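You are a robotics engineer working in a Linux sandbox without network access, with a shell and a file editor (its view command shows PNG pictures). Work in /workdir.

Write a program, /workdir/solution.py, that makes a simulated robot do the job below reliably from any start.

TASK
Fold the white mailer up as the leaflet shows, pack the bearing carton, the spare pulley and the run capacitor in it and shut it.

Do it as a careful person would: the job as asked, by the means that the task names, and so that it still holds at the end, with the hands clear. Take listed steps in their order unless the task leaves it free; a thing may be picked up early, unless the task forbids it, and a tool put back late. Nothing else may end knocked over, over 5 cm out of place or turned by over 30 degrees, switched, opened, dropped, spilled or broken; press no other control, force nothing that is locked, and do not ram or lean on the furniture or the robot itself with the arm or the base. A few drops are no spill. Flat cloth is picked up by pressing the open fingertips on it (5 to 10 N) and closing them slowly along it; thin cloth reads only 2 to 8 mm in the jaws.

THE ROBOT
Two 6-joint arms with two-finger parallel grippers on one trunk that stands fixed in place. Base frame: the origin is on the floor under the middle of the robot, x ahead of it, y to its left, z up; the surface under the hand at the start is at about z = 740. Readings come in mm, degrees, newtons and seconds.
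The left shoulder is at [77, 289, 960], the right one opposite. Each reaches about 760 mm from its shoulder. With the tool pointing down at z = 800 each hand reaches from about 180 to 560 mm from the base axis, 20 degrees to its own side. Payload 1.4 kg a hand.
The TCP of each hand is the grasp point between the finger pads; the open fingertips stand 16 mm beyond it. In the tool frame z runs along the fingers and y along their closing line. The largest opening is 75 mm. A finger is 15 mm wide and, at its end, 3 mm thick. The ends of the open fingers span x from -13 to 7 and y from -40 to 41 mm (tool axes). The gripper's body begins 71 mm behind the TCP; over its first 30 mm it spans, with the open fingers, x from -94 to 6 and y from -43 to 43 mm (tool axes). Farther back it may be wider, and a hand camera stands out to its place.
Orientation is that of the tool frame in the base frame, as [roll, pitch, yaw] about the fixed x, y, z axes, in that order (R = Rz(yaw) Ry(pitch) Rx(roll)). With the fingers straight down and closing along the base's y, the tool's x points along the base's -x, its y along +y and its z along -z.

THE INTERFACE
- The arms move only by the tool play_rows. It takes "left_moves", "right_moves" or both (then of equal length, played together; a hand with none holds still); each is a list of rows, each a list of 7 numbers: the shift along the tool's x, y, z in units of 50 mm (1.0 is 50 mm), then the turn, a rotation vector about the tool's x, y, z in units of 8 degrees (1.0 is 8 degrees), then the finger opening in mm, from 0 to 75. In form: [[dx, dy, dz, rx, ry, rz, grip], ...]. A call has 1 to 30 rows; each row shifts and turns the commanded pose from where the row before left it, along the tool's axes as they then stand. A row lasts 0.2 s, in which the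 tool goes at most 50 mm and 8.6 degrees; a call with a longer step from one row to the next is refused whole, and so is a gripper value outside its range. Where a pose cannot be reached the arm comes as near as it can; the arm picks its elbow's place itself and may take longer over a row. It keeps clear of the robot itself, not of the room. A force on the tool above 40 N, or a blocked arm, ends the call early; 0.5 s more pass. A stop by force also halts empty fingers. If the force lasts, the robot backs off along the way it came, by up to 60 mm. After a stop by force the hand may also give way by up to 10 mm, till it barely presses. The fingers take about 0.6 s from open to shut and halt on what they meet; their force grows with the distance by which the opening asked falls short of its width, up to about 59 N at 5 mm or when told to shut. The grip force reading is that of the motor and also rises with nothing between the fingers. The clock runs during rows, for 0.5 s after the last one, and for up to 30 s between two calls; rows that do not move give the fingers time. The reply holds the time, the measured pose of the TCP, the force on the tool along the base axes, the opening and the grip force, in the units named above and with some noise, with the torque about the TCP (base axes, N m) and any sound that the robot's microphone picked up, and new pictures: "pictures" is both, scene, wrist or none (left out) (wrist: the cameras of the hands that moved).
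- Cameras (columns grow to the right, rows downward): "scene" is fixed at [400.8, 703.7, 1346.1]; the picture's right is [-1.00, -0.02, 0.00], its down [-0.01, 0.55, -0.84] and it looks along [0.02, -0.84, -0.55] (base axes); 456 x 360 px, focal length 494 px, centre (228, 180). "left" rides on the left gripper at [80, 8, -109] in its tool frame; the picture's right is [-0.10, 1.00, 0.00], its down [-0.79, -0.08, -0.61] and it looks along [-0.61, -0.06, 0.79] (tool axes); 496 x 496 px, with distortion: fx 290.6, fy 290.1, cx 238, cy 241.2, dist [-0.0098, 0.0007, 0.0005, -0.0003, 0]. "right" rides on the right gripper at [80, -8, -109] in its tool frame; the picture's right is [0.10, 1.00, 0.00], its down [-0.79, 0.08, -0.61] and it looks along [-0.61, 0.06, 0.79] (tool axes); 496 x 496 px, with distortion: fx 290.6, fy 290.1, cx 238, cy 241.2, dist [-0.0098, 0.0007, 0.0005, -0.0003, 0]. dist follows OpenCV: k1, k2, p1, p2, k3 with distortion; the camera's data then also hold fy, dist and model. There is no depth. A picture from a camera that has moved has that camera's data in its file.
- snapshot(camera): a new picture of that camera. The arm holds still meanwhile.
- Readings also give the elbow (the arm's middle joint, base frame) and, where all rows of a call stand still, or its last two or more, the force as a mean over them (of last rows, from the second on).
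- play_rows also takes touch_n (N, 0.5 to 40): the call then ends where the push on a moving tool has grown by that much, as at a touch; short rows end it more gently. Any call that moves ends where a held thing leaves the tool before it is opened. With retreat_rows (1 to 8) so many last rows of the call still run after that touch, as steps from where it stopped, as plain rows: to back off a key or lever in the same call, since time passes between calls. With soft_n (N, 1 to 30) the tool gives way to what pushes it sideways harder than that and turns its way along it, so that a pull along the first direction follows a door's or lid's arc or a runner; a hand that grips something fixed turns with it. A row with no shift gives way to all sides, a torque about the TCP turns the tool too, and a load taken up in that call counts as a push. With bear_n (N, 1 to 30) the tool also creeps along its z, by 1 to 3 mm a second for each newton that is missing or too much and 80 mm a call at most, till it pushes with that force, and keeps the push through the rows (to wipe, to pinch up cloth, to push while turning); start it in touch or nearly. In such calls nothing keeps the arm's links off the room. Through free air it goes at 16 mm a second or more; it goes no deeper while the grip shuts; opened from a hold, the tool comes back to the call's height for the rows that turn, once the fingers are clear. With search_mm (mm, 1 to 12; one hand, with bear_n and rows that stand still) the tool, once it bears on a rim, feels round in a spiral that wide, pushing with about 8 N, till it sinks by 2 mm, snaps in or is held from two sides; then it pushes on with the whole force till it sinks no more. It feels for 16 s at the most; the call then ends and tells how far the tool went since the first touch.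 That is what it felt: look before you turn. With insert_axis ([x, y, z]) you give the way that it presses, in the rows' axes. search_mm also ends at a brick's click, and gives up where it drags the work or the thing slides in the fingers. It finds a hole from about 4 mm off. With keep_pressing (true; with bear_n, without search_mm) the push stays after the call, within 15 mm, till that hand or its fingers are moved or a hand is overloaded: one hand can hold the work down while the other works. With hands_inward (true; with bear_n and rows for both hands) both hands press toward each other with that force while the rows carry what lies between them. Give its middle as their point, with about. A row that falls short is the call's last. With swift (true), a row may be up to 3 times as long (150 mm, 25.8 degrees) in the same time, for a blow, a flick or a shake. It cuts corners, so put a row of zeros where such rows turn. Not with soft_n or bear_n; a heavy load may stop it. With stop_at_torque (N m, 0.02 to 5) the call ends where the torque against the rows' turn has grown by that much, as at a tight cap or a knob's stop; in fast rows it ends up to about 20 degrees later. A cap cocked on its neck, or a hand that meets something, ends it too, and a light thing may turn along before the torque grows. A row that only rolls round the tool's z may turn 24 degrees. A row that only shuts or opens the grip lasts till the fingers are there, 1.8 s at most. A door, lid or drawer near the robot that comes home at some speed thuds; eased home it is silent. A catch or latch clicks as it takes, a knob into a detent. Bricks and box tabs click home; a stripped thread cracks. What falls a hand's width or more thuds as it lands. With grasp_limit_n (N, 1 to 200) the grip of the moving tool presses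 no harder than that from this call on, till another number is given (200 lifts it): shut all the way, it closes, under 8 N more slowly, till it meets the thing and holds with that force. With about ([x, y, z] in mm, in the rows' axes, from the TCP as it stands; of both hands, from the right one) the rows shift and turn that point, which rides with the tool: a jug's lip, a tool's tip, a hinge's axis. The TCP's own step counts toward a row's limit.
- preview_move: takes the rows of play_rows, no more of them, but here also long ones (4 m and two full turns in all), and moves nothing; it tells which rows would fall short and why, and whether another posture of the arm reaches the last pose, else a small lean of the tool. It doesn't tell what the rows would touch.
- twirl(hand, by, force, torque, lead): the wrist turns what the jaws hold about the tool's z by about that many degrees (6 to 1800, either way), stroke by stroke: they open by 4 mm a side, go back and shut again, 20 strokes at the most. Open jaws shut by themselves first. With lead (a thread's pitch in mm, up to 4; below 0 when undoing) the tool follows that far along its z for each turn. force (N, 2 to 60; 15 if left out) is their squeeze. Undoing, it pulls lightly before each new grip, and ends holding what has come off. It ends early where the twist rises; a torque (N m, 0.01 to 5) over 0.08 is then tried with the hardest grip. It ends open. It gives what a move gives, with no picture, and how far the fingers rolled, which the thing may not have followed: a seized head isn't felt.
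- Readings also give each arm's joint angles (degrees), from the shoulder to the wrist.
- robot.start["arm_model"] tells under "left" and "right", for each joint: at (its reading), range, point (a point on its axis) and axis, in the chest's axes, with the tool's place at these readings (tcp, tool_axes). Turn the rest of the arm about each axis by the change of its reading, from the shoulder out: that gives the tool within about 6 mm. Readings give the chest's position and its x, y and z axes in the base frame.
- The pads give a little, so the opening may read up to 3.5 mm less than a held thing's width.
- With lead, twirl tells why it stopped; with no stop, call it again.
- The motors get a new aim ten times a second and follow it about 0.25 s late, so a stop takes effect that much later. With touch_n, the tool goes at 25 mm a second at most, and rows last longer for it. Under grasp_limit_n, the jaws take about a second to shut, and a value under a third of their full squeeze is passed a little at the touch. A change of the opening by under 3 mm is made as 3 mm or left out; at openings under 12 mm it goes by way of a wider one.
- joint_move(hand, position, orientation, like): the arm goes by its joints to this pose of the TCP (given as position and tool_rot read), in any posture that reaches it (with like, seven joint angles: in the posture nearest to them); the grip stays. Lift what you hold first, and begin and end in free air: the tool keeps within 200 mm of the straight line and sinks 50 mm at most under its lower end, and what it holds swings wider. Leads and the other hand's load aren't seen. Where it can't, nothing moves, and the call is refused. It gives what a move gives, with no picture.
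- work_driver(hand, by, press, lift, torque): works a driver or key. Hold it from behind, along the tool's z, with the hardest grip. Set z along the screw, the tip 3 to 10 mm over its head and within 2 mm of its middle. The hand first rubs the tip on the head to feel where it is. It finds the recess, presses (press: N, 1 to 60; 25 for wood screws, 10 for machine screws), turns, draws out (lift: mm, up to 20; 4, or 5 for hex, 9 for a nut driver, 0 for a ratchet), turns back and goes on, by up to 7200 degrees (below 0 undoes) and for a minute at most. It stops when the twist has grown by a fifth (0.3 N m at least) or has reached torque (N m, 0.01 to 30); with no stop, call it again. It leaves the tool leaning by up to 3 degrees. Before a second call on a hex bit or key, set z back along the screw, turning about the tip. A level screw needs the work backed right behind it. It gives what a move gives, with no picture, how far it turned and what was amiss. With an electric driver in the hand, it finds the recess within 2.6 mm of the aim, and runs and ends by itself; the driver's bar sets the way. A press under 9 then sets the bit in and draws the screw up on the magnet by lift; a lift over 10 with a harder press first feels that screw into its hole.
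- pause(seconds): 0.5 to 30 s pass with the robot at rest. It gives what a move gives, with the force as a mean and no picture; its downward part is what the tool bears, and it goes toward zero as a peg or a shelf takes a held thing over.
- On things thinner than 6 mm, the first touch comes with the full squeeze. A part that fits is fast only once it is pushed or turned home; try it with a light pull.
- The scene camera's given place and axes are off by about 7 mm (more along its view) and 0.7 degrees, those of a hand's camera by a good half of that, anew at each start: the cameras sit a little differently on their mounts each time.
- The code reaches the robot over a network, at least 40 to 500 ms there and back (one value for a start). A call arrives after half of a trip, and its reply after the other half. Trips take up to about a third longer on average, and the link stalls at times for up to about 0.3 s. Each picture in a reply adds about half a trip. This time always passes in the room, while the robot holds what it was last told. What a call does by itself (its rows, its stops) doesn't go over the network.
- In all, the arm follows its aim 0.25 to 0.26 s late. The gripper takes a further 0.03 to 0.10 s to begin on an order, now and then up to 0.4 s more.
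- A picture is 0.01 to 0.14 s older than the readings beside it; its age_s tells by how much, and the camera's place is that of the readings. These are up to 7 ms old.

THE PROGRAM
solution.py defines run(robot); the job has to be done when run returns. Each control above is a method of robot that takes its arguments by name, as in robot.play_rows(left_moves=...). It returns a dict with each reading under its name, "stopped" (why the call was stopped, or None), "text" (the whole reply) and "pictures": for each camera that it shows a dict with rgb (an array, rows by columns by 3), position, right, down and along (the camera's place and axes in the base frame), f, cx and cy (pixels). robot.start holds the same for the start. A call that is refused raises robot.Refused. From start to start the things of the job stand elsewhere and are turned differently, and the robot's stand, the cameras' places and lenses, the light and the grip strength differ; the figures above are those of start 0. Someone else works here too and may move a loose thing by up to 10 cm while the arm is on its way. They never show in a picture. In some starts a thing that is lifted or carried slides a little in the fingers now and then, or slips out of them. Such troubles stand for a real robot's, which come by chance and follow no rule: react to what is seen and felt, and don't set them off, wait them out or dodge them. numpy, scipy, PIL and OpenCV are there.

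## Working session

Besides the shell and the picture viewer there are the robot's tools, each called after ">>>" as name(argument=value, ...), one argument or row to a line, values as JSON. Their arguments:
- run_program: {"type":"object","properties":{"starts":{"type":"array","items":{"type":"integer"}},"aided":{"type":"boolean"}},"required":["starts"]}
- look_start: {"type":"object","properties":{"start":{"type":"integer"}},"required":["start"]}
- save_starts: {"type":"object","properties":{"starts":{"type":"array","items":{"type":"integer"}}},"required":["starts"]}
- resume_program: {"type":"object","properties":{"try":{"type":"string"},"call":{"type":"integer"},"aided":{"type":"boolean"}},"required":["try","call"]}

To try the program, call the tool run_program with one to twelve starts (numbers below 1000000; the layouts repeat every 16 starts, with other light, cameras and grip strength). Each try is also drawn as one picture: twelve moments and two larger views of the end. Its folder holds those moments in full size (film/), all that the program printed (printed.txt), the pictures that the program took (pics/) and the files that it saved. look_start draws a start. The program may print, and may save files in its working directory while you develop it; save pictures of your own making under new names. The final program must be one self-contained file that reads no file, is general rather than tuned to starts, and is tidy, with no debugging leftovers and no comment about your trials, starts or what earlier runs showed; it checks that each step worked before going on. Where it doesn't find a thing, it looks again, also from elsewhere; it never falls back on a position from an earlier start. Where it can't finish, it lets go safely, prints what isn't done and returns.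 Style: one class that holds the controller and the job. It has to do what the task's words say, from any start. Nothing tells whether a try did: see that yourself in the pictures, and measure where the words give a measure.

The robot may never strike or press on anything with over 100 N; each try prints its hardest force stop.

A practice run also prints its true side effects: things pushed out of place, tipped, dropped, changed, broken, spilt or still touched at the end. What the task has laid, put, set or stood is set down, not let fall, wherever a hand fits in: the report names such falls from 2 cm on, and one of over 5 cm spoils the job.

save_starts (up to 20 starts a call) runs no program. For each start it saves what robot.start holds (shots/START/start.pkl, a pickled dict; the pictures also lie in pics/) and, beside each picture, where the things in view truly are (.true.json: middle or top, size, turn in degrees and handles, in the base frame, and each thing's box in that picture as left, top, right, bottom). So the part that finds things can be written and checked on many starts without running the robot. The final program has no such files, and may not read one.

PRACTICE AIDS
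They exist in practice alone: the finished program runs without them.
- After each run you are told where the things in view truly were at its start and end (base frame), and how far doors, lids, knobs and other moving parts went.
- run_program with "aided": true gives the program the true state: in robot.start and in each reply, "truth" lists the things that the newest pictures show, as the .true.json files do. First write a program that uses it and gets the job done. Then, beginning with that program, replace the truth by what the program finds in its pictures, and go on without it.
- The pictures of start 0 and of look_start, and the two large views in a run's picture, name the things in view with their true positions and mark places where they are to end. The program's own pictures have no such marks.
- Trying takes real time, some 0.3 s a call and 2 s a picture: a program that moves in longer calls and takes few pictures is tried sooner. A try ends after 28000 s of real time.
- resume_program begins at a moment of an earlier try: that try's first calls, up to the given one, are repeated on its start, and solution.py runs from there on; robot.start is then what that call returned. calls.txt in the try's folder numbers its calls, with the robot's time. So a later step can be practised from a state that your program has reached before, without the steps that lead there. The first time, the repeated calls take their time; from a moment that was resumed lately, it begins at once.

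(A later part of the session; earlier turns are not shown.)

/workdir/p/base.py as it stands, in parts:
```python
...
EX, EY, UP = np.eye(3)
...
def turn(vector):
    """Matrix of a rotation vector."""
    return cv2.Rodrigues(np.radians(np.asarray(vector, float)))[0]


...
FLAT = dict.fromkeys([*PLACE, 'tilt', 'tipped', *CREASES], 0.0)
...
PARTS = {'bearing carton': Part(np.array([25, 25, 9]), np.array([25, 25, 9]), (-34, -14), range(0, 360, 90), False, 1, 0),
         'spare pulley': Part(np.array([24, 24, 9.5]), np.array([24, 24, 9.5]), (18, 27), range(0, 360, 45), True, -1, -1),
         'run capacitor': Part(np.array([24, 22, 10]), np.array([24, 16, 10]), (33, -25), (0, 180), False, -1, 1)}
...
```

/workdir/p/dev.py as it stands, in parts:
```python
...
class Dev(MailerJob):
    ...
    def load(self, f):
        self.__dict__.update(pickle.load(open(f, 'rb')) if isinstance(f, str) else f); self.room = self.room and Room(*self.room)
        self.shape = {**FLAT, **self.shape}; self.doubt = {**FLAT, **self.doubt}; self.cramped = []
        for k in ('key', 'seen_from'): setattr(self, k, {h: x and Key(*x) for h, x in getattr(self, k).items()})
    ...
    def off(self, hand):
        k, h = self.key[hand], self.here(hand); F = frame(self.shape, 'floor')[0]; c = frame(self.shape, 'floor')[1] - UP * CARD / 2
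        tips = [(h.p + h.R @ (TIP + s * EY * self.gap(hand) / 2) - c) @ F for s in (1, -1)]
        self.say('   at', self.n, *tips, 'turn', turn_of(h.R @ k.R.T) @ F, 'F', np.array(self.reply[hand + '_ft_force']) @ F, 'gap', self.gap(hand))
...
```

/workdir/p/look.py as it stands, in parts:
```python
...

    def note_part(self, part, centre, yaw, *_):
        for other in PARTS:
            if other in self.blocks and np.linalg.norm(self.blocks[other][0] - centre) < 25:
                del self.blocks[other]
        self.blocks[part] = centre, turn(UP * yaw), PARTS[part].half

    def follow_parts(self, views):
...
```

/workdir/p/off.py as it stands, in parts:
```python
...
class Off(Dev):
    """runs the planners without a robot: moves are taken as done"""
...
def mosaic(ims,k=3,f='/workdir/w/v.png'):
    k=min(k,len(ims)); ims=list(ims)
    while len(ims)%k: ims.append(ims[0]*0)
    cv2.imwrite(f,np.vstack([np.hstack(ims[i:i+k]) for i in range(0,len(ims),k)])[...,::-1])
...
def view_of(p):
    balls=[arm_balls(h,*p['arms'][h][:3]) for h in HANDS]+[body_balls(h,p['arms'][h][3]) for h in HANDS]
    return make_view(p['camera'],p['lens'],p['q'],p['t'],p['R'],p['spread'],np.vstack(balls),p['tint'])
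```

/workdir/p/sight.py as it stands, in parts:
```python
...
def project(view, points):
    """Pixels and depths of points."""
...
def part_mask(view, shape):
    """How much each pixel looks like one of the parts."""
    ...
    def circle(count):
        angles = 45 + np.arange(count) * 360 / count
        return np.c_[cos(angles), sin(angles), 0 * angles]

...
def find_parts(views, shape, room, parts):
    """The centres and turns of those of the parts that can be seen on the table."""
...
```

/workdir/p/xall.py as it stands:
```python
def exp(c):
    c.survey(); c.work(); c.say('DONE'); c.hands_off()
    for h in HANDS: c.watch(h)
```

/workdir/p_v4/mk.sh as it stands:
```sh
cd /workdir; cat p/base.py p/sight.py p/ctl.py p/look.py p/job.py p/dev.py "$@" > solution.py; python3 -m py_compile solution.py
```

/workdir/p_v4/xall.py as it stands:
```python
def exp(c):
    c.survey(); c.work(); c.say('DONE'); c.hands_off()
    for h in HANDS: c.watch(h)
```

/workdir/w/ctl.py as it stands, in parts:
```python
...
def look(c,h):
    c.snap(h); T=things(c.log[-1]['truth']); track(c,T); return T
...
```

```bash
cd /workdir; cat p/sight.py
```

```text
# ---------------------------------------------------------------- pictures

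def ramp(value, low, high):
    return np.clip((value - low) / (high - low), 0, 1)


def project(view, points):
    """Pixels and depths of points."""
    local = (points - view.t) @ view.R
    depth = np.maximum(local[..., 2], 1)
    x, y = local[..., 0] / depth, local[..., 1] / depth
    k1, k2, p1, p2 = view.lens.get('dist', np.zeros(4))[:4]
    r2 = np.minimum(x * x + y * y, 4)
    radial = 1 + r2 * (k1 + k2 * r2)
    u = x * radial + 2 * p1 * x * y + p2 * (r2 + 2 * x * x)
    v = y * radial + 2 * p2 * x * y + p1 * (r2 + 2 * y * y)
    f = view.lens['f']
    return np.stack([f * u + view.lens['cx'], view.lens.get('fy', f) * v + view.lens['cy']], -1), depth


def look_up(image, pixels, outside=0):
    """The values of an image (or a stack of images in its last axis) at pixels."""
    u, v = np.rint(pixels[..., 0]).astype(int), np.rint(pixels[..., 1]).astype(int)
    rows, columns = image.shape[:2]
    return np.where((u >= 0) & (u < columns) & (v >= 0) & (v < rows), image[v % rows, u % columns], outside)


def camera_axes(picture):
    U, _, V = np.linalg.svd(np.c_[picture['right'], picture['down'], picture['along']])
    return U @ V


def make_view(camera, picture, q, t, R, spread, balls, tint):
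    """A picture with its camera's true pose, sorted into table, card and dark things.

    `spread` is the doubt about that pose (mm, degrees), `balls` the robot, `tint` the colour of the card.
    """
    view = SimpleNamespace(camera=camera, lens=picture, q=q, t=t, R=R, spread=np.repeat(spread, 3), strengths={})
    log = np.log(cv2.GaussianBlur(picture['rgb'].astype('f4'), (0, 0), 0.7) + 8)
    view.red, view.blue = log[..., 0], log[..., 2]
    view.warmth = cv2.GaussianBlur(view.red - view.blue, (0, 0), 1) - tint
    view.wood = ramp(view.warmth, 0.22, 0.4)
    view.light = ramp(log[..., 1], np.log(58), np.log(80))
    view.card = (1 - view.wood) * view.light * ramp(view.warmth, -0.5, -0.3)
    view.robot = np.full(view.red.shape, 1e4, 'f4')
    local = (balls[:, :3] - t) @ R
    ring = np.c_[cos(np.arange(0, 360, 30)), sin(np.arange(0, 360, 30))]
    for i in np.argsort(-local[:, 2]):
        centre, radius = balls[i, :3], balls[i, 3] + 2 + local[i, 2] / 150
        if local[i, 2] > radius + 10:
            outline = project(view, centre + radius * ring @ axes(centre - t, R[:, 0])[:, :2].T)[0]
            cv2.fillConvexPoly(view.robot, np.clip(outline, -3000, 3000).astype('i4'), float(local[i, 2]))
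    if camera in HANDS:
        view.robot[round(picture['cy'] + 0.3 * picture['f']):] = 0
    return view


# ---------------------------------------------------------------- seeing the mailer

def rim():
    """Points along the panels' borders: panel, place, the way out, and the crease there (0 at a cut edge)."""
    found = []
    for name, panel in PANELS.items():
        for a, b in zip(panel.outline, np.roll(panel.outline, -1, 0)):
            length = np.linalg.norm(b - a)
            out, count = np.r_[(b - a)[::-1] * (1, -1) / length, 0], round(length / 6)
            for t in (np.arange(count) + 0.5) / max(count, 1):
                point = np.r_[a + (b - a) * t, 0]
                beside = list(PANELS)[(BORDERS @ (*(point + out * 0.5)[:2], 1)).max(1).argmin()]
                crease = INDEX[name] if beside == panel.parent else INDEX[beside] * (PANELS[beside].parent == name)
                notch = name == 'front' and abs(point[0]) < 14 and not crease
                tab = 'inner' in name and abs(point[0]) > 223 and 17 < abs(point[1]) < 45
                if not notch and not tab:
                    found.append((INDEX[name], point, out, crease))
    return [np.array(column) for column in zip(*found)]


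def carries(name, other):
    """Whether a crease moves the other panel."""
    return other is not None and (other == name or carries(name, PANELS[other].parent))


RIM_PANEL, RIM_POINT, RIM_OUT, RIM_CREASE = rim()
CARRIES = np.array([[carries(name, other) for name in PANELS] for other in PANELS])
Edges = namedtuple('Edges', 'panel point pixel normal faint weight')
Fit = namedtuple('Fit', 'score shape doubt views found lost')
DIRECTIONS = 16


def hits(shape, eye, points):
    """Where the rays from an eye through points meet each panel, in mm beyond the point (nan for a miss)."""
    Rs, ts = frames(shape)
    origin, rays = (eye - ts[:, None]) @ Rs, (points - eye) @ Rs
    share = -origin[..., 2] / np.where(rays[..., 2] == 0, 1e-9, rays[..., 2])
    met = origin[..., :2] + rays[..., :2] * share[..., None]
    inside = (BORDERS[..., :2] @ met.transpose(0, 2, 1) + BORDERS[..., 2:]).max(1) < 0
    return np.where(inside & (share > 0), (share - 1) * np.linalg.norm(points - eye, axis=1), np.nan)


def edges(shape, view):
    """The edges that a camera should see.  Their normals point from the card to its darker side, unless faint."""
    Rs, ts = frames(shape)
    R = Rs[RIM_PANEL]
    point, out = np.einsum('nij,nj->ni', R, RIM_POINT) + ts[RIM_PANEL], np.einsum('nij,nj->ni', R, RIM_OUT)
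    ray = (view.t - point) / np.linalg.norm(view.t - point, axis=1)[:, None]
    facing = np.sum(ray * R[..., 2], 1)
    face = R[..., 2] * np.sign(facing)[:, None] * CARD / 2
    cut = RIM_CREASE == 0
    fold = np.array([0, *(shape[name] for name in CREASES)])[RIM_CREASE] * np.sign(facing)
    point = point - out * np.clip(fold / 60, -1.1, 1.5)[:, None]
    band = cut & (np.sum(ray * out, 1) * CARD * view.lens['f'] > 1.2 * np.linalg.norm(view.t - point, axis=1))
    beyond = hits(shape, view.t, point + np.where(band[:, None], -face, face) + out)
    beyond[RIM_PANEL, np.arange(len(point))] = np.nan
    seen = ~(beyond < np.where(RIM_CREASE == np.arange(len(Rs))[:, None], -5, -1)).any(0) & (cut | (np.abs(fold) > 25))
    backed_by_card = ~np.isnan(beyond).all(0)
    near, far = np.flatnonzero(seen), np.flatnonzero(seen & band & backed_by_card)
    i, side = np.r_[near, far], np.r_[np.ones(len(near)), -np.ones(len(far))][:, None]
    point, along = point[i] + face[i] * side, np.cross(out[i], face[i]) * 2 / CARD
    pixel, depth = project(view, point)
    tangent = project(view, point + along)[0] - pixel
    size = np.linalg.norm(tangent, axis=1) + 1e-9
    normal = tangent[:, ::-1] * (1, -1) / size[:, None]
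    width = np.sum(normal * (project(view, point + np.where(side > 0, out[i], face[i]))[0] - pixel), 1)
    normal *= np.where(width < 0, -1, 1)[:, None]
    weight = np.minimum(size, 1.3) * np.where(side[:, 0] > 0, ramp(np.abs(width), 0.05, 0.25), 0.6)
    keep = (look_up(view.robot, pixel) > depth) & (depth > 40) & (weight > 0.05) & (point[:, 2] > TABLE - 2)
    return Edges(*(a[keep] for a in (RIM_PANEL[i], point, pixel, normal, (backed_by_card & ~band)[i], weight)))


def strength(step, card, wood, faint):
    """How well a fall in brightness suits an edge of the card, given what lies on its inner side."""
    return card * np.where(faint, 0.5 * ramp(np.abs(step), 0.02, 0.09) - 0.1, ramp(step, 0.03, 0.17) - 0.3) - 0.7 * wood


def strength_maps(view, slack):
    """For each direction and kind of edge, the best strength within some pixels, at half the picture's size."""
    if slack not in view.strengths:
        if slack > 1:
            kernel = cv2.getStructuringElement(cv2.MORPH_ELLIPSE, (slack + 1, slack + 1))
            maps = [cv2.GaussianBlur(cv2.dilate(m, kernel), (0, 0), slack / 4) for m in strength_maps(view, 1)]
        else:
            gx, gy = (cv2.Sobel(view.blue, -1, *order, scale=-1 / 8) for order in ((1, 0), (0, 1)))
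            maps = []
            for faint in (False, True):
                for a in np.arange(DIRECTIONS) * 360 / DIRECTIONS:
                    c, s = float(cos(a)), float(sin(a))
                    step = gx * c + gy * s
                    step = np.sign(step) * np.maximum(np.abs(step) - 0.7 * np.abs(gy * c - gx * s), 0)
                    card, wood = (np.roll(m, (round(3 * s), round(3 * c)), (0, 1)) for m in (view.card, view.wood))
                    m = cv2.dilate(strength(step, card, wood, faint), np.ones((3, 3)))
                    maps.append(cv2.blur(m, (3, 3))[::2, ::2])
        view.strengths[slack] = np.array(maps, 'f4')
    return view.strengths[slack]


def scores(view, e, pixels, slack):
    """How well the edges suit the picture where they fall on these pixels, give or take `slack` mm."""
    scale = view.lens['f'] / np.median(project(view, e.point)[1]) if len(e.point) else 1
    maps = strength_maps(view, int(2 ** np.clip(np.rint(np.log2(slack * scale)), 0, 4)))
    kind = np.rint(np.arctan2(*e.normal.T[::-1]) / (2 * np.pi) * DIRECTIONS).astype(int) % DIRECTIONS + DIRECTIONS * e.faint
    u, v = (np.clip(np.rint(pixels[..., k] / 2).astype(int), 0, maps.shape[2 - k] - 1) for k in (0, 1))
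    return (maps[kind, v, u] * (look_up(view.robot, pixels) > 400)) @ e.weight


def score(views, shape, slack):
    return sum(scores(view, e, e.pixel, slack) for view in views for e in [edges(shape, view)])


def search_place(views, shape, reach, twist, step, count=1):
    """The best few places for the mailer within a reach and a twist of where it is thought to be."""
    line = np.arange(-(reach // step), reach // step + 1) * step
    shifts = np.array([(x, y, 0) for x in line for y in line if np.hypot(x, y) <= reach + step / 2], 'f4')
    yaws = np.arange(-(twist // (step * 0.45)), twist // (step * 0.45) + 1) * step * 0.45 + shape['yaw']
    table = np.zeros((len(yaws), len(shifts)))
    for row, yaw in zip(table, yaws):
        for view in views:
            e = edges({**shape, 'yaw': yaw}, view)
            e = Edges(*(a[::1 + (len(shifts) > 150) * len(e.point) // 120] for a in e))
            row += scores(view, e, project(view, e.point + shifts[:, None])[0], step * 0.7)
    found = []
    for _ in range(count):
        i, j = np.unravel_index(table.argmax(), table.shape)
        found.append({**shape, 'x': shape['x'] + shifts[j, 0], 'y': shape['y'] + shifts[j, 1], 'yaw': yaws[i]})
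        table[np.ix_(np.abs(wrap(yaws - yaws[i])) < step, np.linalg.norm(shifts - shifts[j], axis=1) < 2.5 * step)] = -1e9
    return found


def search_crease(views, shape, name, expected, spread):
    """The shape with one crease at the angle that suits the pictures best."""
    angles = [a for a in expected + np.arange(-(spread * 2.5 // 4), spread * 2.5 // 4 + 1) * 4 if -30 < a < 106]
    best = max(angles or [expected], key=lambda a: score(views, {**shape, name: a}, 2.5) - ((a - expected) / spread) ** 2 / 2)
    return {**shape, name: best}


def match(view, e, reach):
    """For each edge, the way along its normal to the best edge in the picture, and that one's strength."""
    offsets = np.arange(-reach - 4, reach + 4.01, 0.5)
    pixels = (e.pixel[:, None, None] + e.normal[:, None, None] * offsets[:, None, None]
              + (e.normal[:, ::-1] * (1, -1))[:, None, None] * np.array([-1.5, 0, 1.5])[:, None])
    blue = map_coordinates(view.blue, [pixels[..., 1], pixels[..., 0]], order=1, mode='nearest').mean(2)
    inner, middle = pixels[:, 2:-14, 1], pixels[:, 8:-8, 1]
    bright = np.exp(blue)
    slope = bright[:, 7:-9] - bright[:, 9:-7]
    slope = np.where(e.faint[:, None], np.abs(slope), slope)
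    fit = strength((blue[:, 6:-10] - blue[:, 10:-6]) / 2, look_up(view.card, inner), look_up(view.wood, inner), e.faint[:, None])
    peak = (slope >= np.roll(slope, 1, 1)) & (slope >= np.roll(slope, -1, 1)) & (look_up(view.robot, middle) > 400)
    peak[:, [0, -1]] = False
    fit = fit * peak
    k, n = np.clip((fit * (1 - 0.3 * np.abs(offsets[8:-8]) / reach)).argmax(1), 1, fit.shape[1] - 2), np.arange(len(fit))
    a, b, c = (slope[n, k + j] for j in (-1, 0, 1))
    return offsets[8:-8][k] + 0.5 * np.clip((a - c) / (2 * (a - 2 * b + c) - 1e-6), -1, 1), np.maximum(fit[n, k], 0)


def levers(shape, view, e):
    """Pixels that the edges move per mm or degree of the shape's values and of the camera's pose."""
    pull = np.array([np.sum((project(view, e.point + d * 0.1)[0] - e.pixel) * e.normal, 1) * 10 for d in np.eye(3)]).T

    def about(point):
        return np.radians(np.cross(e.point - point, pull))

    Rs, ts = frames(shape)
    columns = [pull[:, 0], pull[:, 1], about(ts[0])[:, 2], *np.zeros((2, len(pull)))]
    for i, (name, panel) in list(enumerate(PANELS.items()))[1:]:
        moved = CARRIES[e.panel, i] - shape['tipped'] * (name == 'back')
        columns.append(about(Rs[i] @ panel.hinge + ts[i]) @ Rs[i] @ cross(panel.out, UP) * moved)
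    return np.array(columns).T, -np.c_[pull, about(view.t)]


def refine(views, shape, expected, spread, reaches=(8, 5, 3, 3)):
    """Fit the shape and the cameras' poses to the edges.

    The fit holds the doubt left in the shape's values, the views with their poses corrected,
    the share of the sharp edges that were found, and the panels whose edges were not.
    """
    views, n = [copy(view) for view in views], len(FLAT)
    prior = 1 / np.r_[[spread[name] for name in FLAT], np.ravel([view.spread for view in views])] ** 2
    origin = np.array([expected[name] for name in FLAT])
    x = np.r_[np.array([shape[name] for name in FLAT]) - origin, np.zeros(6 * len(views))]
    for reach in reaches:
        parts = []
        for i, view in enumerate(views):
            e = edges(shape, view)
            miss, fit = match(view, e, reach)
            J = np.zeros((len(miss), len(x)))
            J[:, :n], J[:, n + 6 * i:n + 6 * i + 6] = levers(shape, view, e)
            lit = look_up(np.maximum(view.light, view.wood), e.pixel - 3 * e.normal)
            parts.append((J, miss, fit * e.weight, e.weight * ~e.faint * lit, e.panel))
        J, miss, weight, sharp, panel = (np.concatenate(a) for a in zip(*parts))
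        step = np.zeros(len(x))
        for width in (reach, reach / 2, reach / 3):
            w = weight / (1 + ((miss - J @ step) / width) ** 2) ** 2 / reach
            H = J.T @ (J * w[:, None]) + np.diag(prior)
            step = np.linalg.solve(H, J.T @ (w * miss) - prior * x)
        x += step
        shape = dict(zip(FLAT, origin + x[:n]))
        for i, view in enumerate(views):
            part = slice(n + 6 * i, n + 6 * i + 6)
            view.t, view.R = view.t + step[part][:3], turn(step[part][3:]) @ view.R
            view.information = J[:, part].T @ (J[:, part] * w[:, None])
    found = sharp * (weight > 0.1 * sharp) * (np.abs(miss - J @ step) < 2)
    lost = [name for name, i in INDEX.items() if i and found @ (panel == i) < 0.6 * (sharp @ (panel == i)) - 3]
    return Fit(score(views, shape, 1) - np.sum(prior * x * x) / 2, shape, dict(zip(FLAT, np.sqrt(np.diag(np.linalg.inv(H))))),
               views, found.sum() / (sharp.sum() + 5), lost)


def locate(views, expected, spread):
    """The mailer's shape from pictures, given what is expected and by how much each value may be off."""
    reach, twist = 2.5 * spread['x'], min(2.5 * spread['yaw'], 180)
    step = np.clip(reach / 7, 3, 14)
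    fits = []
    for shape in search_place(views, expected, reach, twist, step, 2 + int(step / 3)):
        shape = search_place(views, shape, step, step * 0.5, 2.5)[0]
        for name in CREASES:
            if spread[name] > 2.5:
                shape = search_crease(views, shape, name, expected[name], spread[name])
        fits.append(refine(views, shape, expected, spread))
    return max(fits, key=lambda fit: fit.score)


def recognise(views, expected, spread, fixed):
    """As `locate`, but ready for surprises: the mailer may have tipped or been moved, or a crease that is not fixed bent."""
    fit = locate(views, expected, spread)
    if 12 < expected['back'] < 55 and (fit.lost or fit.found < 0.7):
        other = {**expected, 'tipped': 1 - expected['tipped']}
        fit, expected = max((fit, expected), (locate(views, other, spread), other), key=lambda pair: pair[0].score)
    if fit.found < 0.6:
        wide = locate(views, expected, {**spread, 'x': 48, 'y': 48, 'yaw': 13})
        fit = wide if wide.score > fit.score + 5 else fit
    lost = {name: 25 for name in CREASES if name not in fixed and any(carries(name, other) for other in fit.lost)}
    if lost:
        bent = locate(views, {**expected, **{name: fit.shape[name] for name in PLACE}}, {**spread, **lost})
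        fit = bent if bent.score > fit.score + 5 and len(bent.lost) <= len(fit.lost) else fit
    return fit


def sighting(fit):
    """From the fit to one picture: the camera's pose as seen from the mailer, and the weights for its errors."""
    view, (R, t) = fit.views[0], frame(fit.shape, 'floor')
    doubt = np.linalg.inv(3 * view.information + 1e-6 * np.eye(6)) + np.diag([.5, .5, .5, .1, .1, .1]) ** 2
    return view.camera, view.q, (view.t - t) @ R, R.T @ view.R, np.linalg.cholesky(np.linalg.inv(doubt)).T


def calibrate(sightings, mounts, scene, shape):
    """The errors of both arms, the scene camera's pose and the flat mailer's place that explain the sightings best.

    Also returns how badly each sighting is explained.
    """
    mean = np.r_[ERROR_MEAN, ERROR_MEAN, np.zeros(6), [shape[name] for name in PLACE]]
    spread = np.r_[ERROR_SPREAD, ERROR_SPREAD, 8, 8, 8, .7, .7, .7, 50, 50, 10]

    def unpack(x):
        left, right, shift, twist, place = np.split(mean + spread * x, [19, 38, 41, 44])
        return {'left': left, 'right': right}, (scene[0] + shift, turn(twist) @ scene[1]), {**shape, **dict(zip(PLACE, place))}

    def misses(x):
        errors, fixed, flat = unpack(x)
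        floor, centre = frame(flat, 'floor')
        found = [x]
        for camera, q, t, R, weights in sightings:
            true_t, true_R = fixed if camera == 'scene' else camera_pose(camera, q, errors[camera], mounts[camera])
            found.append(weights @ np.r_[true_t - centre - floor @ t, turn_of(true_R @ (floor @ R).T)])
        return np.concatenate(found)

    x = least_squares(misses, 0 * mean, max_nfev=3).x
    result = least_squares(misses, x, loss='soft_l1', f_scale=2, max_nfev=10)
    return *unpack(result.x), np.linalg.norm(result.fun[len(x):].reshape(-1, 6), axis=1)


# ---------------------------------------------------------------- seeing the table and the parts

def from_above(view, image, points):
    """An image's values at points, and how much they count: nothing where the camera does not see them."""
    pixels, depth = project(view, points)
    return look_up(image, pixels), (look_up(view.robot, pixels) > depth) * (depth > 60) * np.minimum(400 / depth, 1.5)


def grid(centre, R, half, step):
    """Points of a level square; rows run along R's second axis, columns along its first."""
    line = np.arange(-half, half + 1, step)
    return centre + line[None, :, None] * R[:, 0] + line[:, None, None] * R[:, 1]


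def card_mask(view, shape):
    mask = np.zeros(view.red.shape, 'u1')
    for R, t, panel in zip(*frames(shape), PANELS.values()):
        cv2.fillConvexPoly(mask, np.clip(project(view, panel.outline @ R[:, :2].T + t)[0], -3000, 3000).astype('i4'), 1)
    return cv2.dilate(mask, np.ones((7, 7)))


Room = namedtuple('Room', 'origin R left right front back board')


def find_room(views, shape):
    """The free rectangle of the table round the mailer, and where the leaflet behind it ends on the left."""
    origin, half, step = np.array([shape['x'], shape['y'], TABLE]), 150, 5
    points = grid(origin, np.eye(3), half * step, step)
    votes, weights = 0, 0.3
    for view in views:
        top, weight = from_above(view, np.maximum(view.wood, card_mask(view, shape) * view.card), points)
        weight = weight * np.where(top > 0.5, 1, 0.25 + 0.25 * from_above(view, view.light, points)[0])
        votes, weights = votes + (2 * top - 1) * weight, weights + weight
    votes = (votes / weights).astype('f4')

    def ends(profile):
        total = np.r_[0, np.cumsum(profile - 1e-3)]
        return total[:half].argmin(), half + total[half:].argmax()

    def turned(angle):
        return cv2.warpAffine(votes, cv2.getRotationMatrix2D((half, half), float(angle), 1), votes.shape)

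    def straightness(angle):
        sums = turned(angle).sum(0), turned(angle).sum(1)
        return sum(np.sum((line[2:] - line[:-2]) ** 2) for line in sums)

    votes *= ramp(np.linalg.norm(points - origin, axis=2), half * step, half * step - 150)
    square, rooms = max(np.arange(0, 90, 0.5), key=straightness), []
    for angle in (square - 180, square - 90):
        table = turned(angle)
        front, back = ends(table[:, half - 30:half + 20].sum(1))
        left, right = ends(table[front:back].sum(0))
        board = left + np.cumsum(table[back + 3:back + 25, left:half].sum(0)).argmax()
        rooms.append(Room(origin, turn(UP * angle), *((np.array([left, right, front, back, board]) - half - 0.5) * step)))
    return max(rooms, key=lambda room: room.front + origin @ room.R[:, 1])


def part_mask(view, shape):
    """How much each pixel looks like one of the parts."""
    free, on_card = view.robot > 400, card_mask(view, shape) > 0
    bright = np.percentile(view.red[free], 70)
    card = np.clip(np.median(np.r_[view.red[free & on_card], bright]), bright - 0.4, bright)
    plain = np.where(on_card, ramp(card - view.red, 0.5, 0.75), 1) * (1 - view.wood)
    return np.maximum(plain, ramp(np.where(on_card, card, bright) - view.red, 1.0, 1.3))


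def part_scores(view, mask, shape, part, centre, yaw, shifts):
    """At each of some shifts: how well a part's outline and top suit a picture, and how much that counts."""
    model, R = PARTS[part], turn(UP * yaw)

    def circle(count):
        angles = 45 + np.arange(count) * 360 / count
        return np.c_[cos(angles), sin(angles), 0 * angles]

    rim, up = (circle(16) if model.round else circle(4) * 2 ** 0.5) * model.body @ R.T, UP * model.body[2]
    middle, depth = project(view, centre)
    hull = cv2.convexHull(project(view, centre + np.r_[rim + up, rim - up])[0].astype('f4'))[:, 0]
    hull = np.r_[hull, hull[:1]]
    run = np.r_[0, np.cumsum(np.linalg.norm(np.diff(hull, axis=0), axis=1))]
    border = np.array([np.interp(np.linspace(0, run[-1], 48, endpoint=False), run, line) for line in hull.T]).T
    top = project(view, centre + up + np.r_[circle(4) * 0.08, circle(18) * 0.5, circle(26) * 0.7] * model.body @ R.T)[0]
    pixels = np.r_[np.concatenate([middle + (border - middle) * k for k in (0.86, 0.95, 1.05, 1.14, 1.25, 1.4)]), top]
    rays = np.c_[(pixels - (view.lens['cx'], view.lens['cy'])) / view.lens['f'], np.ones(len(pixels))] @ view.R.T
    ground = view.t + rays * ((centre[2] - view.t[2]) / np.minimum(rays[:, 2:], -1e-3))
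    pixels = pixels + (project(view, centre + shifts)[0] - middle)[:, None]
    seen = (look_up(view.robot, pixels) > max(depth, 400)) * ~(hits(shape, view.t, ground) < 0).any(0) * (depth > 60)
    outline = (look_up(mask, pixels[:, :288]) - 0.5) * seen[:, :288] @ np.repeat((.7, .7, -.7, -.7, -.6, -.6), 48) / 96
    red, warmth, solid = (look_up(image, pixels[:, 288:]) for image in (view.red, view.warmth, mask))
    blue = ramp(-warmth, 0.35, 0.7).mean(1)
    bore = ramp(np.median(red[:, 4:], 1) - red[:, :4].mean(1), 0.05, 0.35)
    printed = ramp(np.abs(np.diff(red[:, 4:])).mean(1), 0.05, 0.14)
    look = (np.minimum(blue * 1.3, 0.8) - 0.35) * model.blue + 0.2 * (printed - bore) * model.printed - ramp(solid.mean(1), 0.7, 0)
    return outline + look, min(1, 350 / depth) * ramp(seen.mean(1), 0.6, 0.95)


def fit_part(views, masks, shape, part, centre):
    """The best pose of a part near a point: its score from 0 to about 1, how well it is in view, its centre and its turn."""
    centre = np.r_[centre[:2], TABLE + PARTS[part].half[2] + CARD * (panel_gaps(shape, centre[None] * (1, 1, 0) + UP * TABLE).min() < 2)]
    yaws = [0] if PARTS[part].round else range(0, 180, 15)
    for reach, step in ((18, 3), (4, 1)):
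        shifts, found = grid(ZERO, np.eye(3), reach, step).reshape(-1, 3), []
        for yaw in yaws:
            fits, weights = np.swapaxes([part_scores(*pair, shape, part, centre, yaw, shifts) for pair in zip(views, masks)], 0, 1)
            weights = weights.mean(1, keepdims=True) ** 2
            total = np.sum(fits * weights, 0) / (weights.sum() + 0.01)
            found.append((total.max(), yaw, total.argmax(), np.sqrt(weights.sum())))
        best, yaw, i, weight = max(found)
        centre, yaws = centre + shifts[i], [0] if PARTS[part].round else yaw + np.arange(-9, 10, 3)
    return best, weight, centre, yaw


def find_parts(views, shape, room, parts):
    """The centres and turns of those of the parts that can be seen on the table."""
    masks, step = [part_mask(view, shape) for view in views], 4
    points = grid(room.origin + UP * 14, room.R, 720, step)
    x, y = np.moveaxis((points - room.origin) @ room.R, 2, 0)[:2]
    votes, weights = 0, 0.2
    for view, mask in zip(views, masks):
        like, weight = from_above(view, mask, points)
        like, inner, outer = like * weight, (9, 9), (21, 21)
        votes = votes + np.maximum(1.2 * cv2.blur(like, inner) - 1.2 * cv2.blur(like, outer), 0)
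        weights = weights + cv2.blur(weight, inner)
    votes = votes / np.sqrt(weights) * (x > room.left) * (x < room.right) * (y > room.front) * (y < room.back + 150 * (x < room.board))
    fits = []
    for _ in range(8):
        spot = points.reshape(-1, 3)[votes.argmax()]
        if votes.max() > 0.1:
            fits += [(*fit_part(views, masks, shape, part, spot), part) for part in PARTS]
        votes[np.linalg.norm(points - spot, axis=2) < 42] = 0
    found = {}
    for quality, weight, centre, yaw, part in sorted(fits, key=lambda fit: -fit[0]):
        if quality > 0.88 and weight > 0.25 and part not in found and all(np.linalg.norm(centre - other[0]) > 35 for other in found.values()):
            found[part] = centre, yaw, quality
    return {part: found[part] for part in parts if part in found}
```

```bash
cd /workdir; head -c 1500 w/t9.py; echo ----; head -c 1200 w/t5.py; echo ----; head -c 1000 w/t3.py
```

```text
exec(open('/workdir/p/off.py').read())
# in-box detection after each carry
ims=[]
for run in sys.argv[1:]:
    last=0
    for f in sorted(glob.glob(f'/workdir/runs/{run}/ob*.pkl'),key=lambda x:int(x.split('ob')[-1][:-4])):
        D=pickle.load(open(f,'rb')); P=D['before']['packed']
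        if len(P)>last:
            last=len(P); V=[view_of(p) for p in D['pics']]; sh=D['after']; fit=refine(V,sh,sh,{k:.5 for k in FLAT}); V=fit.views; M=[part_mask(v,sh) for v in V]; F,m=frame(sh,'floor'); ref=D['before']['ref']; out=[]
            for n in P:
                q,w,cen,yaw=fit_part(V,M,sh,n,F@(*PARTS[n].slot,0)+m); t=(turn(UP*ref[2])@D['T'][n]['centre']+(*ref[:2],0)-m)@F if n in D['T'] else ZERO
                out.append(f"{n[:3]} q{q:.2f} w{w:.2f} at{((cen-m)@F).round().astype(int)} true{t.round().astype(int)}")
            print(run[4:],f.split('/')[-1],*out); ims.append(cv2.resize(V[0].lens['rgb'][::-1,::-1][130:],(372,275)))
mosaic(ims,3)
----
exec(open('/workdir/p/off.py').read())
from multiprocessing import Pool
def one(f):
    D=pickle.load(open(f,'rb')); c=Off(D['before'],True); c.shape=D.get('after',c.shape); V=[view_of(p) for p in D['pics']]; out=[]
    if not V or c.ref is None: return out
    for n,(p,yaw,q) in find_parts(V,c.shape,c.room,PARTS).items():
        e=np.linalg.norm((turn(UP*c.ref[2])@D['T'][n]['centre']+(*c.ref[:2],0)-p)[:2]) if n in D['T'] else 999
        out.append((f[14:],n[:3],round(q,2),round(e)))
    return out
fs=[f for a in sys.argv[1:] for f in sorted(glob.glob(f'/workdir/runs/{a}/[os][be]*.pkl')) if not('051' in f and int(re.findall(r'\d+',f)[-1])>320)]
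with Pool(2) as p: R=sum(p.map(one,fs),[])
print(len(fs),len(R),[r for r in R if r[3]>20])
----
exec(open('/workdir/p/off.py').read())
from multiprocessing import Pool
def one(f):
    D=pickle.load(open(f,'rb')); c=Off(D['before'],True); c.shape=D.get('after',c.shape); V=[view_of(p) for p in D['pics']]; out=[]
    if not V: return out
    M=[part_mask(v,c.shape) for v in V]
    for n in PARTS:
        if n in D['T'] and n not in c.packed and c.ref is not None:
            p=turn(UP*c.ref[2])@D['T'][n]['centre']+(*c.ref[:2],0); r={m:fit_part(V,M,c.shape,m,p) for m in PARTS}
            out.append((f[14:],n[:3],r[n][1],r[n][0],max(r[m][0] for m in PARTS if m!=n),np.linalg.norm((r[n][2]-p)[:2])))
    return out
fs=[f for a in sys.argv[1:] for f in sorted(glob.glob(f'/workdir/runs/{a}/[os][be]*.pkl')) if not('051' in f and int(re.findall(r'\d+',f)[-1])>320)]
with Pool(2) as p: R=sum(p.map(one,fs),[])
for n in ('bea','spa','run'):
  for lo,hi in ((.2,.35),(.35,.5),(.5,.8),(.8,3)):
    a=np.array([r[2:] for r in R if r[1]==n and lo<r[2]<=hi])
    if len(a): print(n,lo,len(a),'own',np.p
```

```bash
cd /workdir; time python3 w/t3.py '054_start[0,2,7,8]' '054_start1[25]' 2>&1 | cut -c1-250 | tail -20; time python3 w/t5.py '054_start[0,2,7]' '054_start1[25]' | cut -c1-600
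```

```text
       ~~~~~~~~~^^^^^^^^^^^
  File "<string>", line 728, in part_mask
  File "<string>", line 685, in card_mask
  File "<string>", line 271, in frames
  File "<string>", line 271, in <genexpr>
KeyError: 'tipped'
"""

The above exception was the direct cause of the following exception:

Traceback (most recent call last):
  File "/workdir/w/t3.py", line 13, in <module>
    with Pool(2) as p: R=sum(p.map(one,fs),[])
                             ~~~~~^^^^^^^^
KeyError: 'tipped'
real	0m0.670s
user	0m0.835s
sys	0m0.150s
multiprocessing.pool.RemoteTraceback: 
"""
Traceback (most recent call last):
  File "/workdir/w/t5.py", line 6, in one
    for n,(p,yaw,q) in find_parts(V,c.shape,c.room,PARTS).items():
                       ~~~~~~~~~~^^^^^^^^^^^^^^^^^^^^^^^^
  File "<string>", line 782, in find_parts
  File "<string>", line 728, in part_mask
  File "<string>", line 685, in card_mask
  File "<string>", line 271, in frames
  File "<string>", line 271, in <genexpr>
KeyError: 'tipped'
"""

The above exception was the direct cause of the following exception:

Traceback (most recent call last):
  File "/workdir/w/t5.py", line 11, in <module>
    with Pool(2) as p: R=sum(p.map(one,fs),[])
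                             ~~~~~^^^^^^^^
KeyError: 'tipped'

real	0m0.647s
user	0m0.859s
sys	0m0.119s
```

```bash
cd /workdir; sed -i "s/c.shape=D.get('after',c.shape)/c.shape={**FLAT,**D.get('after',c.shape)}/" w/t3.py w/t5.py; sed -i "s/sh=D\['after'\]/sh={**FLAT,**D['after']}/" w/t9.py; time python3 w/t3.py '054_start[0,2]' '054_start1[25]' 2>&1 | cut -c1-250 | tail -20; time python3 w/t5.py '054_start[0,2]' '054_start1[25]' | cut -c1-600
```

```text
bea 0.2 9 own [0.61, 0.61, 0.76] other [0.58, 0.61, 0.65] margin [0.09, 0.1] err [ 2.2 14.1]
bea 0.35 33 own [0.73, 0.98, 1.05] other [0.44, 0.69, 0.7] margin [0.13, 0.36] err [ 2.8 14.2]
bea 0.5 26 own [0.82, 1.0, 1.12] other [0.55, 0.99, 1.03] margin [-0.01, 0.08] err [1.7 5.1]
bea 0.8 60 own [1.01, 1.15, 1.21] other [0.31, 0.51, 0.73] margin [0.49, 0.71] err [ 2.8 19.2]
spa 0.2 8 own [0.53, 0.69, 0.96] other [0.87, 1.1, 1.11] margin [-0.28, -0.24] err [ 2.1 20. ]
spa 0.35 32 own [1.04, 1.05, 1.14] other [1.05, 1.08, 1.09] margin [-0.02, -0.0] err [3.4 9.2]
spa 0.5 30 own [1.1, 1.16, 1.3] other [1.08, 1.1, 1.11] margin [-0.0, 0.1] err [4.  7.8]
spa 0.8 60 own [1.31, 1.4, 1.48] other [1.05, 1.08, 1.18] margin [0.19, 0.37] err [1. 6.]
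run 0.2 10 own [0.58, 0.6, 0.61] other [0.26, 0.71, 0.73] margin [0.05, 0.06] err [17.  26.1]
run 0.35 49 own [0.6, 0.71, 1.03] other [0.87, 0.92, 0.98] margin [0.07, 0.11] err [ 8.1 25.2]
run 0.5 29 own [0.73, 0.97, 1.04] other [0.86, 0.9, 0.94] margin [0.07, 0.13] err [11.7 20.2]
run 0.8 34 own [1.01, 1.1, 1.22] other [0.94, 0.99, 1.0] margin [0.11, 0.14] err [ 3.2 15.1]
[('054_start0/ob275.pkl', 'run', 0.44, 0.71, 0.0, 24.6), ('054_start0/ob283.pkl', 'run', 0.38, 0.71, 0.0, 24.17), ('054_start0/ob291.pkl', 'run', 0.43, 0.7, 0.0, 24.6), ('054_start0/ob299.pkl', 'run', 0.37, 0.71, 0.0, 23.77), ('054_start0/ob305.pkl',
244 346 [('054_start0/ob369.pkl', 'run', np.float64(0.89), 419), ('054_start2/ob298.pkl', 'run', np.float64(0.99), 322), ('054_start2/ob441.pkl', 'run', np.float64(0.95), 283), ('054_start15/ob304.pkl', 'run', np.float64(0.98), 21), ('054_start15/ob415.pkl', 'run', np.float64(1.13), 160), ('054_start15/ob515.pkl', 'run', np.float64(1.09), 166), ('054_start15/ob561.pkl', 'run', np.float64(0.93), 55)]
real	1m9.832s
user	2m9.281s
sys	0m1.582s

real	3m53.781s
user	7m15.441s
sys	0m7.257s
```

```bash
cd /workdir; cat > w/t12.py <<'E'
exec(open('/workdir/p/off.py').read())
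ims=[]
for f in sys.argv[1:]:
    D=pickle.load(open(f'/workdir/runs/{f}.pkl','rb')); c=Off(D['before'],True); c.shape={**FLAT,**D.get('after',c.shape)}; V=[view_of(p) for p in D['pics']]
    F=find_parts(V,c.shape,c.room,PARTS); print(f,c.packed,{n[:3]:(x[0].round().tolist(),round(x[2],2)) for n,x in F.items()})
    for v in V[:2]:
        im=v.lens['rgb'].copy(); m=part_mask(v,c.shape)
        for n,x in F.items():
            p=project(v,x[0])[0]; cv2.circle(im,tuple(np.rint(p).astype(int).tolist()),22,{'b':(0,0,255),'s':(255,0,0),'r':(0,255,0)}[n[0]],1)
        if v.camera!='scene': im=im[::-1,::-1][100:]
        ims.append(cv2.resize(np.ascontiguousarray(im),(400,320)))
mosaic(ims,4)
E
python3 w/t12.py 054_start0/ob369 054_start2/ob298 054_start2/ob441 054_start15/ob415 054_start15/ob515 054_start15/ob561
```

```text
054_start0/ob369 [] {'run': ([228.0, -19.0, 750.0], np.float64(0.89))}
054_start2/ob298 [] {'run': ([686.0, -294.0, 750.0], np.float64(0.99))}
054_start2/ob441 ['run capacitor'] {'bea': ([635.0, -177.0, 749.0], np.float64(1.18)), 'run': ([652.0, -270.0, 750.0], np.float64(0.95))}
054_start15/ob415 [] {'bea': ([502.0, 459.0, 749.0], np.float64(1.06)), 'run': ([424.0, 469.0, 750.0], np.float64(1.13))}
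054_start15/ob515 [] {'bea': ([501.0, 459.0, 749.0], np.float64(1.21)), 'run': ([429.0, 511.0, 750.0], np.float64(1.09))}
054_start15/ob561 ['run capacitor', 'spare pulley'] {'run': ([423.0, 112.0, 753.0], np.float64(0.93))}
```

View /workdir/w/v.png

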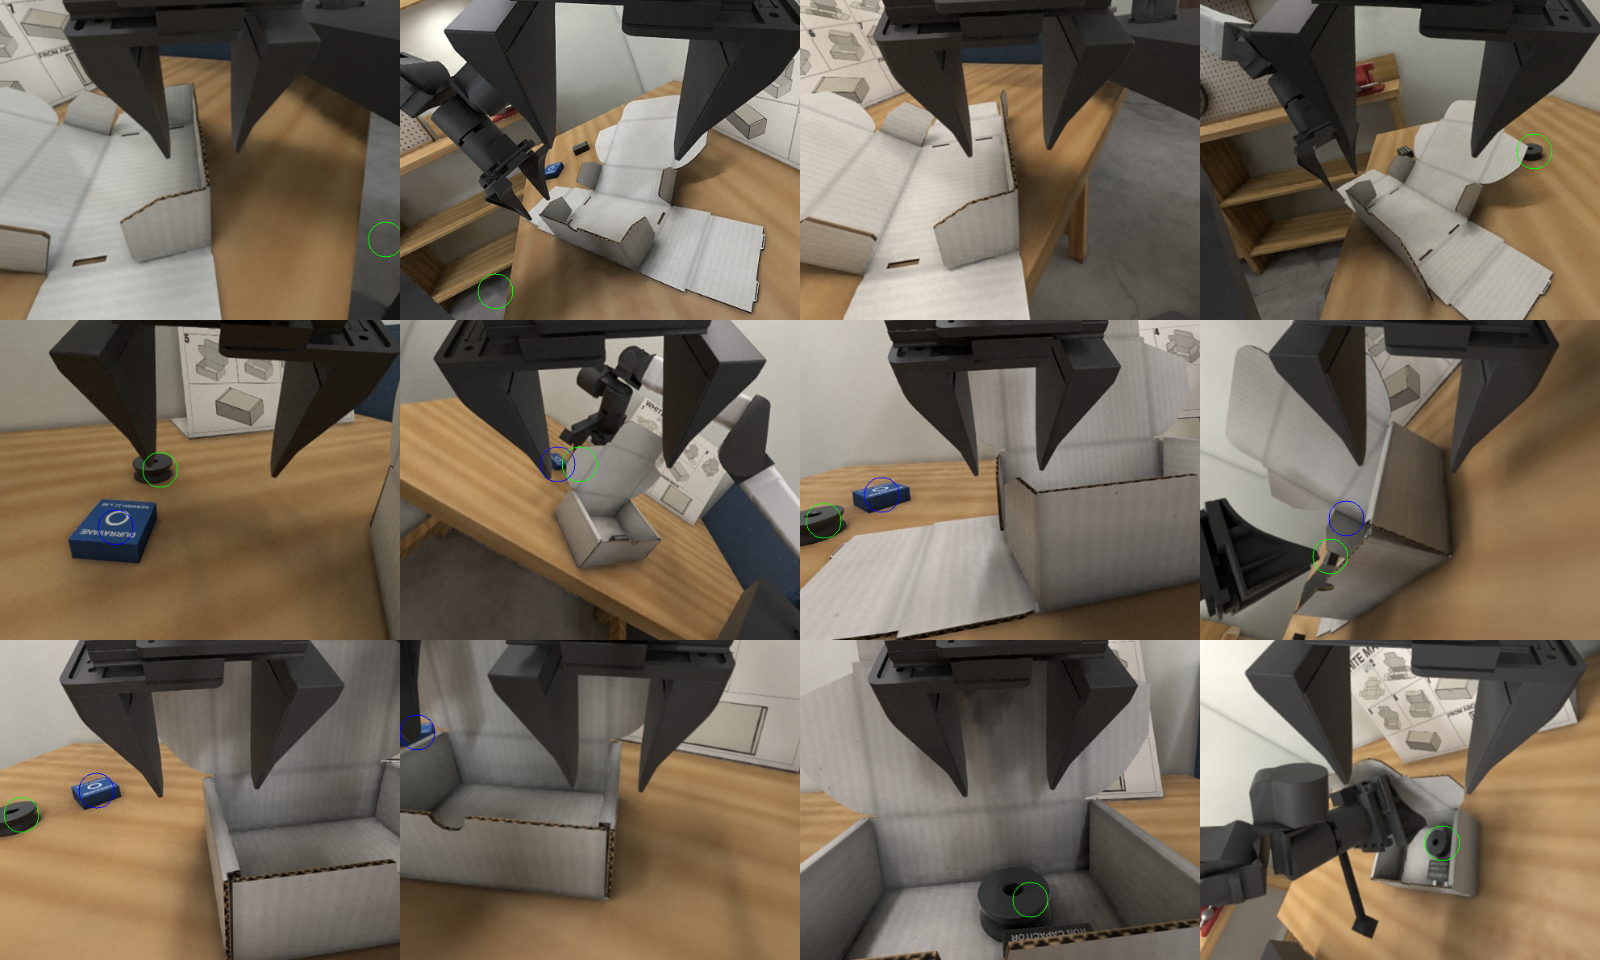

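```bash
cd /workdir; python3 - <<'E'
s=open('/workdir/p/look.py').read()
s=s.replace('''    def note_part(self, part, centre, yaw, *_):
        for other in PARTS:
            if other in self.blocks and np.linalg.norm(self.blocks[other][0] - centre) < 25:
                del self.blocks[other]
        self.blocks[part] = centre, turn(UP * yaw), PARTS[part].half
''','''    def note_part(self, part, centre, yaw, *_):
        """Note where a part lies, unless another is known to lie there."""
        if all(np.linalg.norm(self.blocks[other][0] - centre) > 28 for other in PARTS if other in self.blocks and other != part):
            self.blocks[part] = centre, turn(UP * yaw), PARTS[part].half
''')
open('/workdir/p/look.py','w').write(s)
E
sh p/mk.sh p/xall.py
```

```text
(no output)
```

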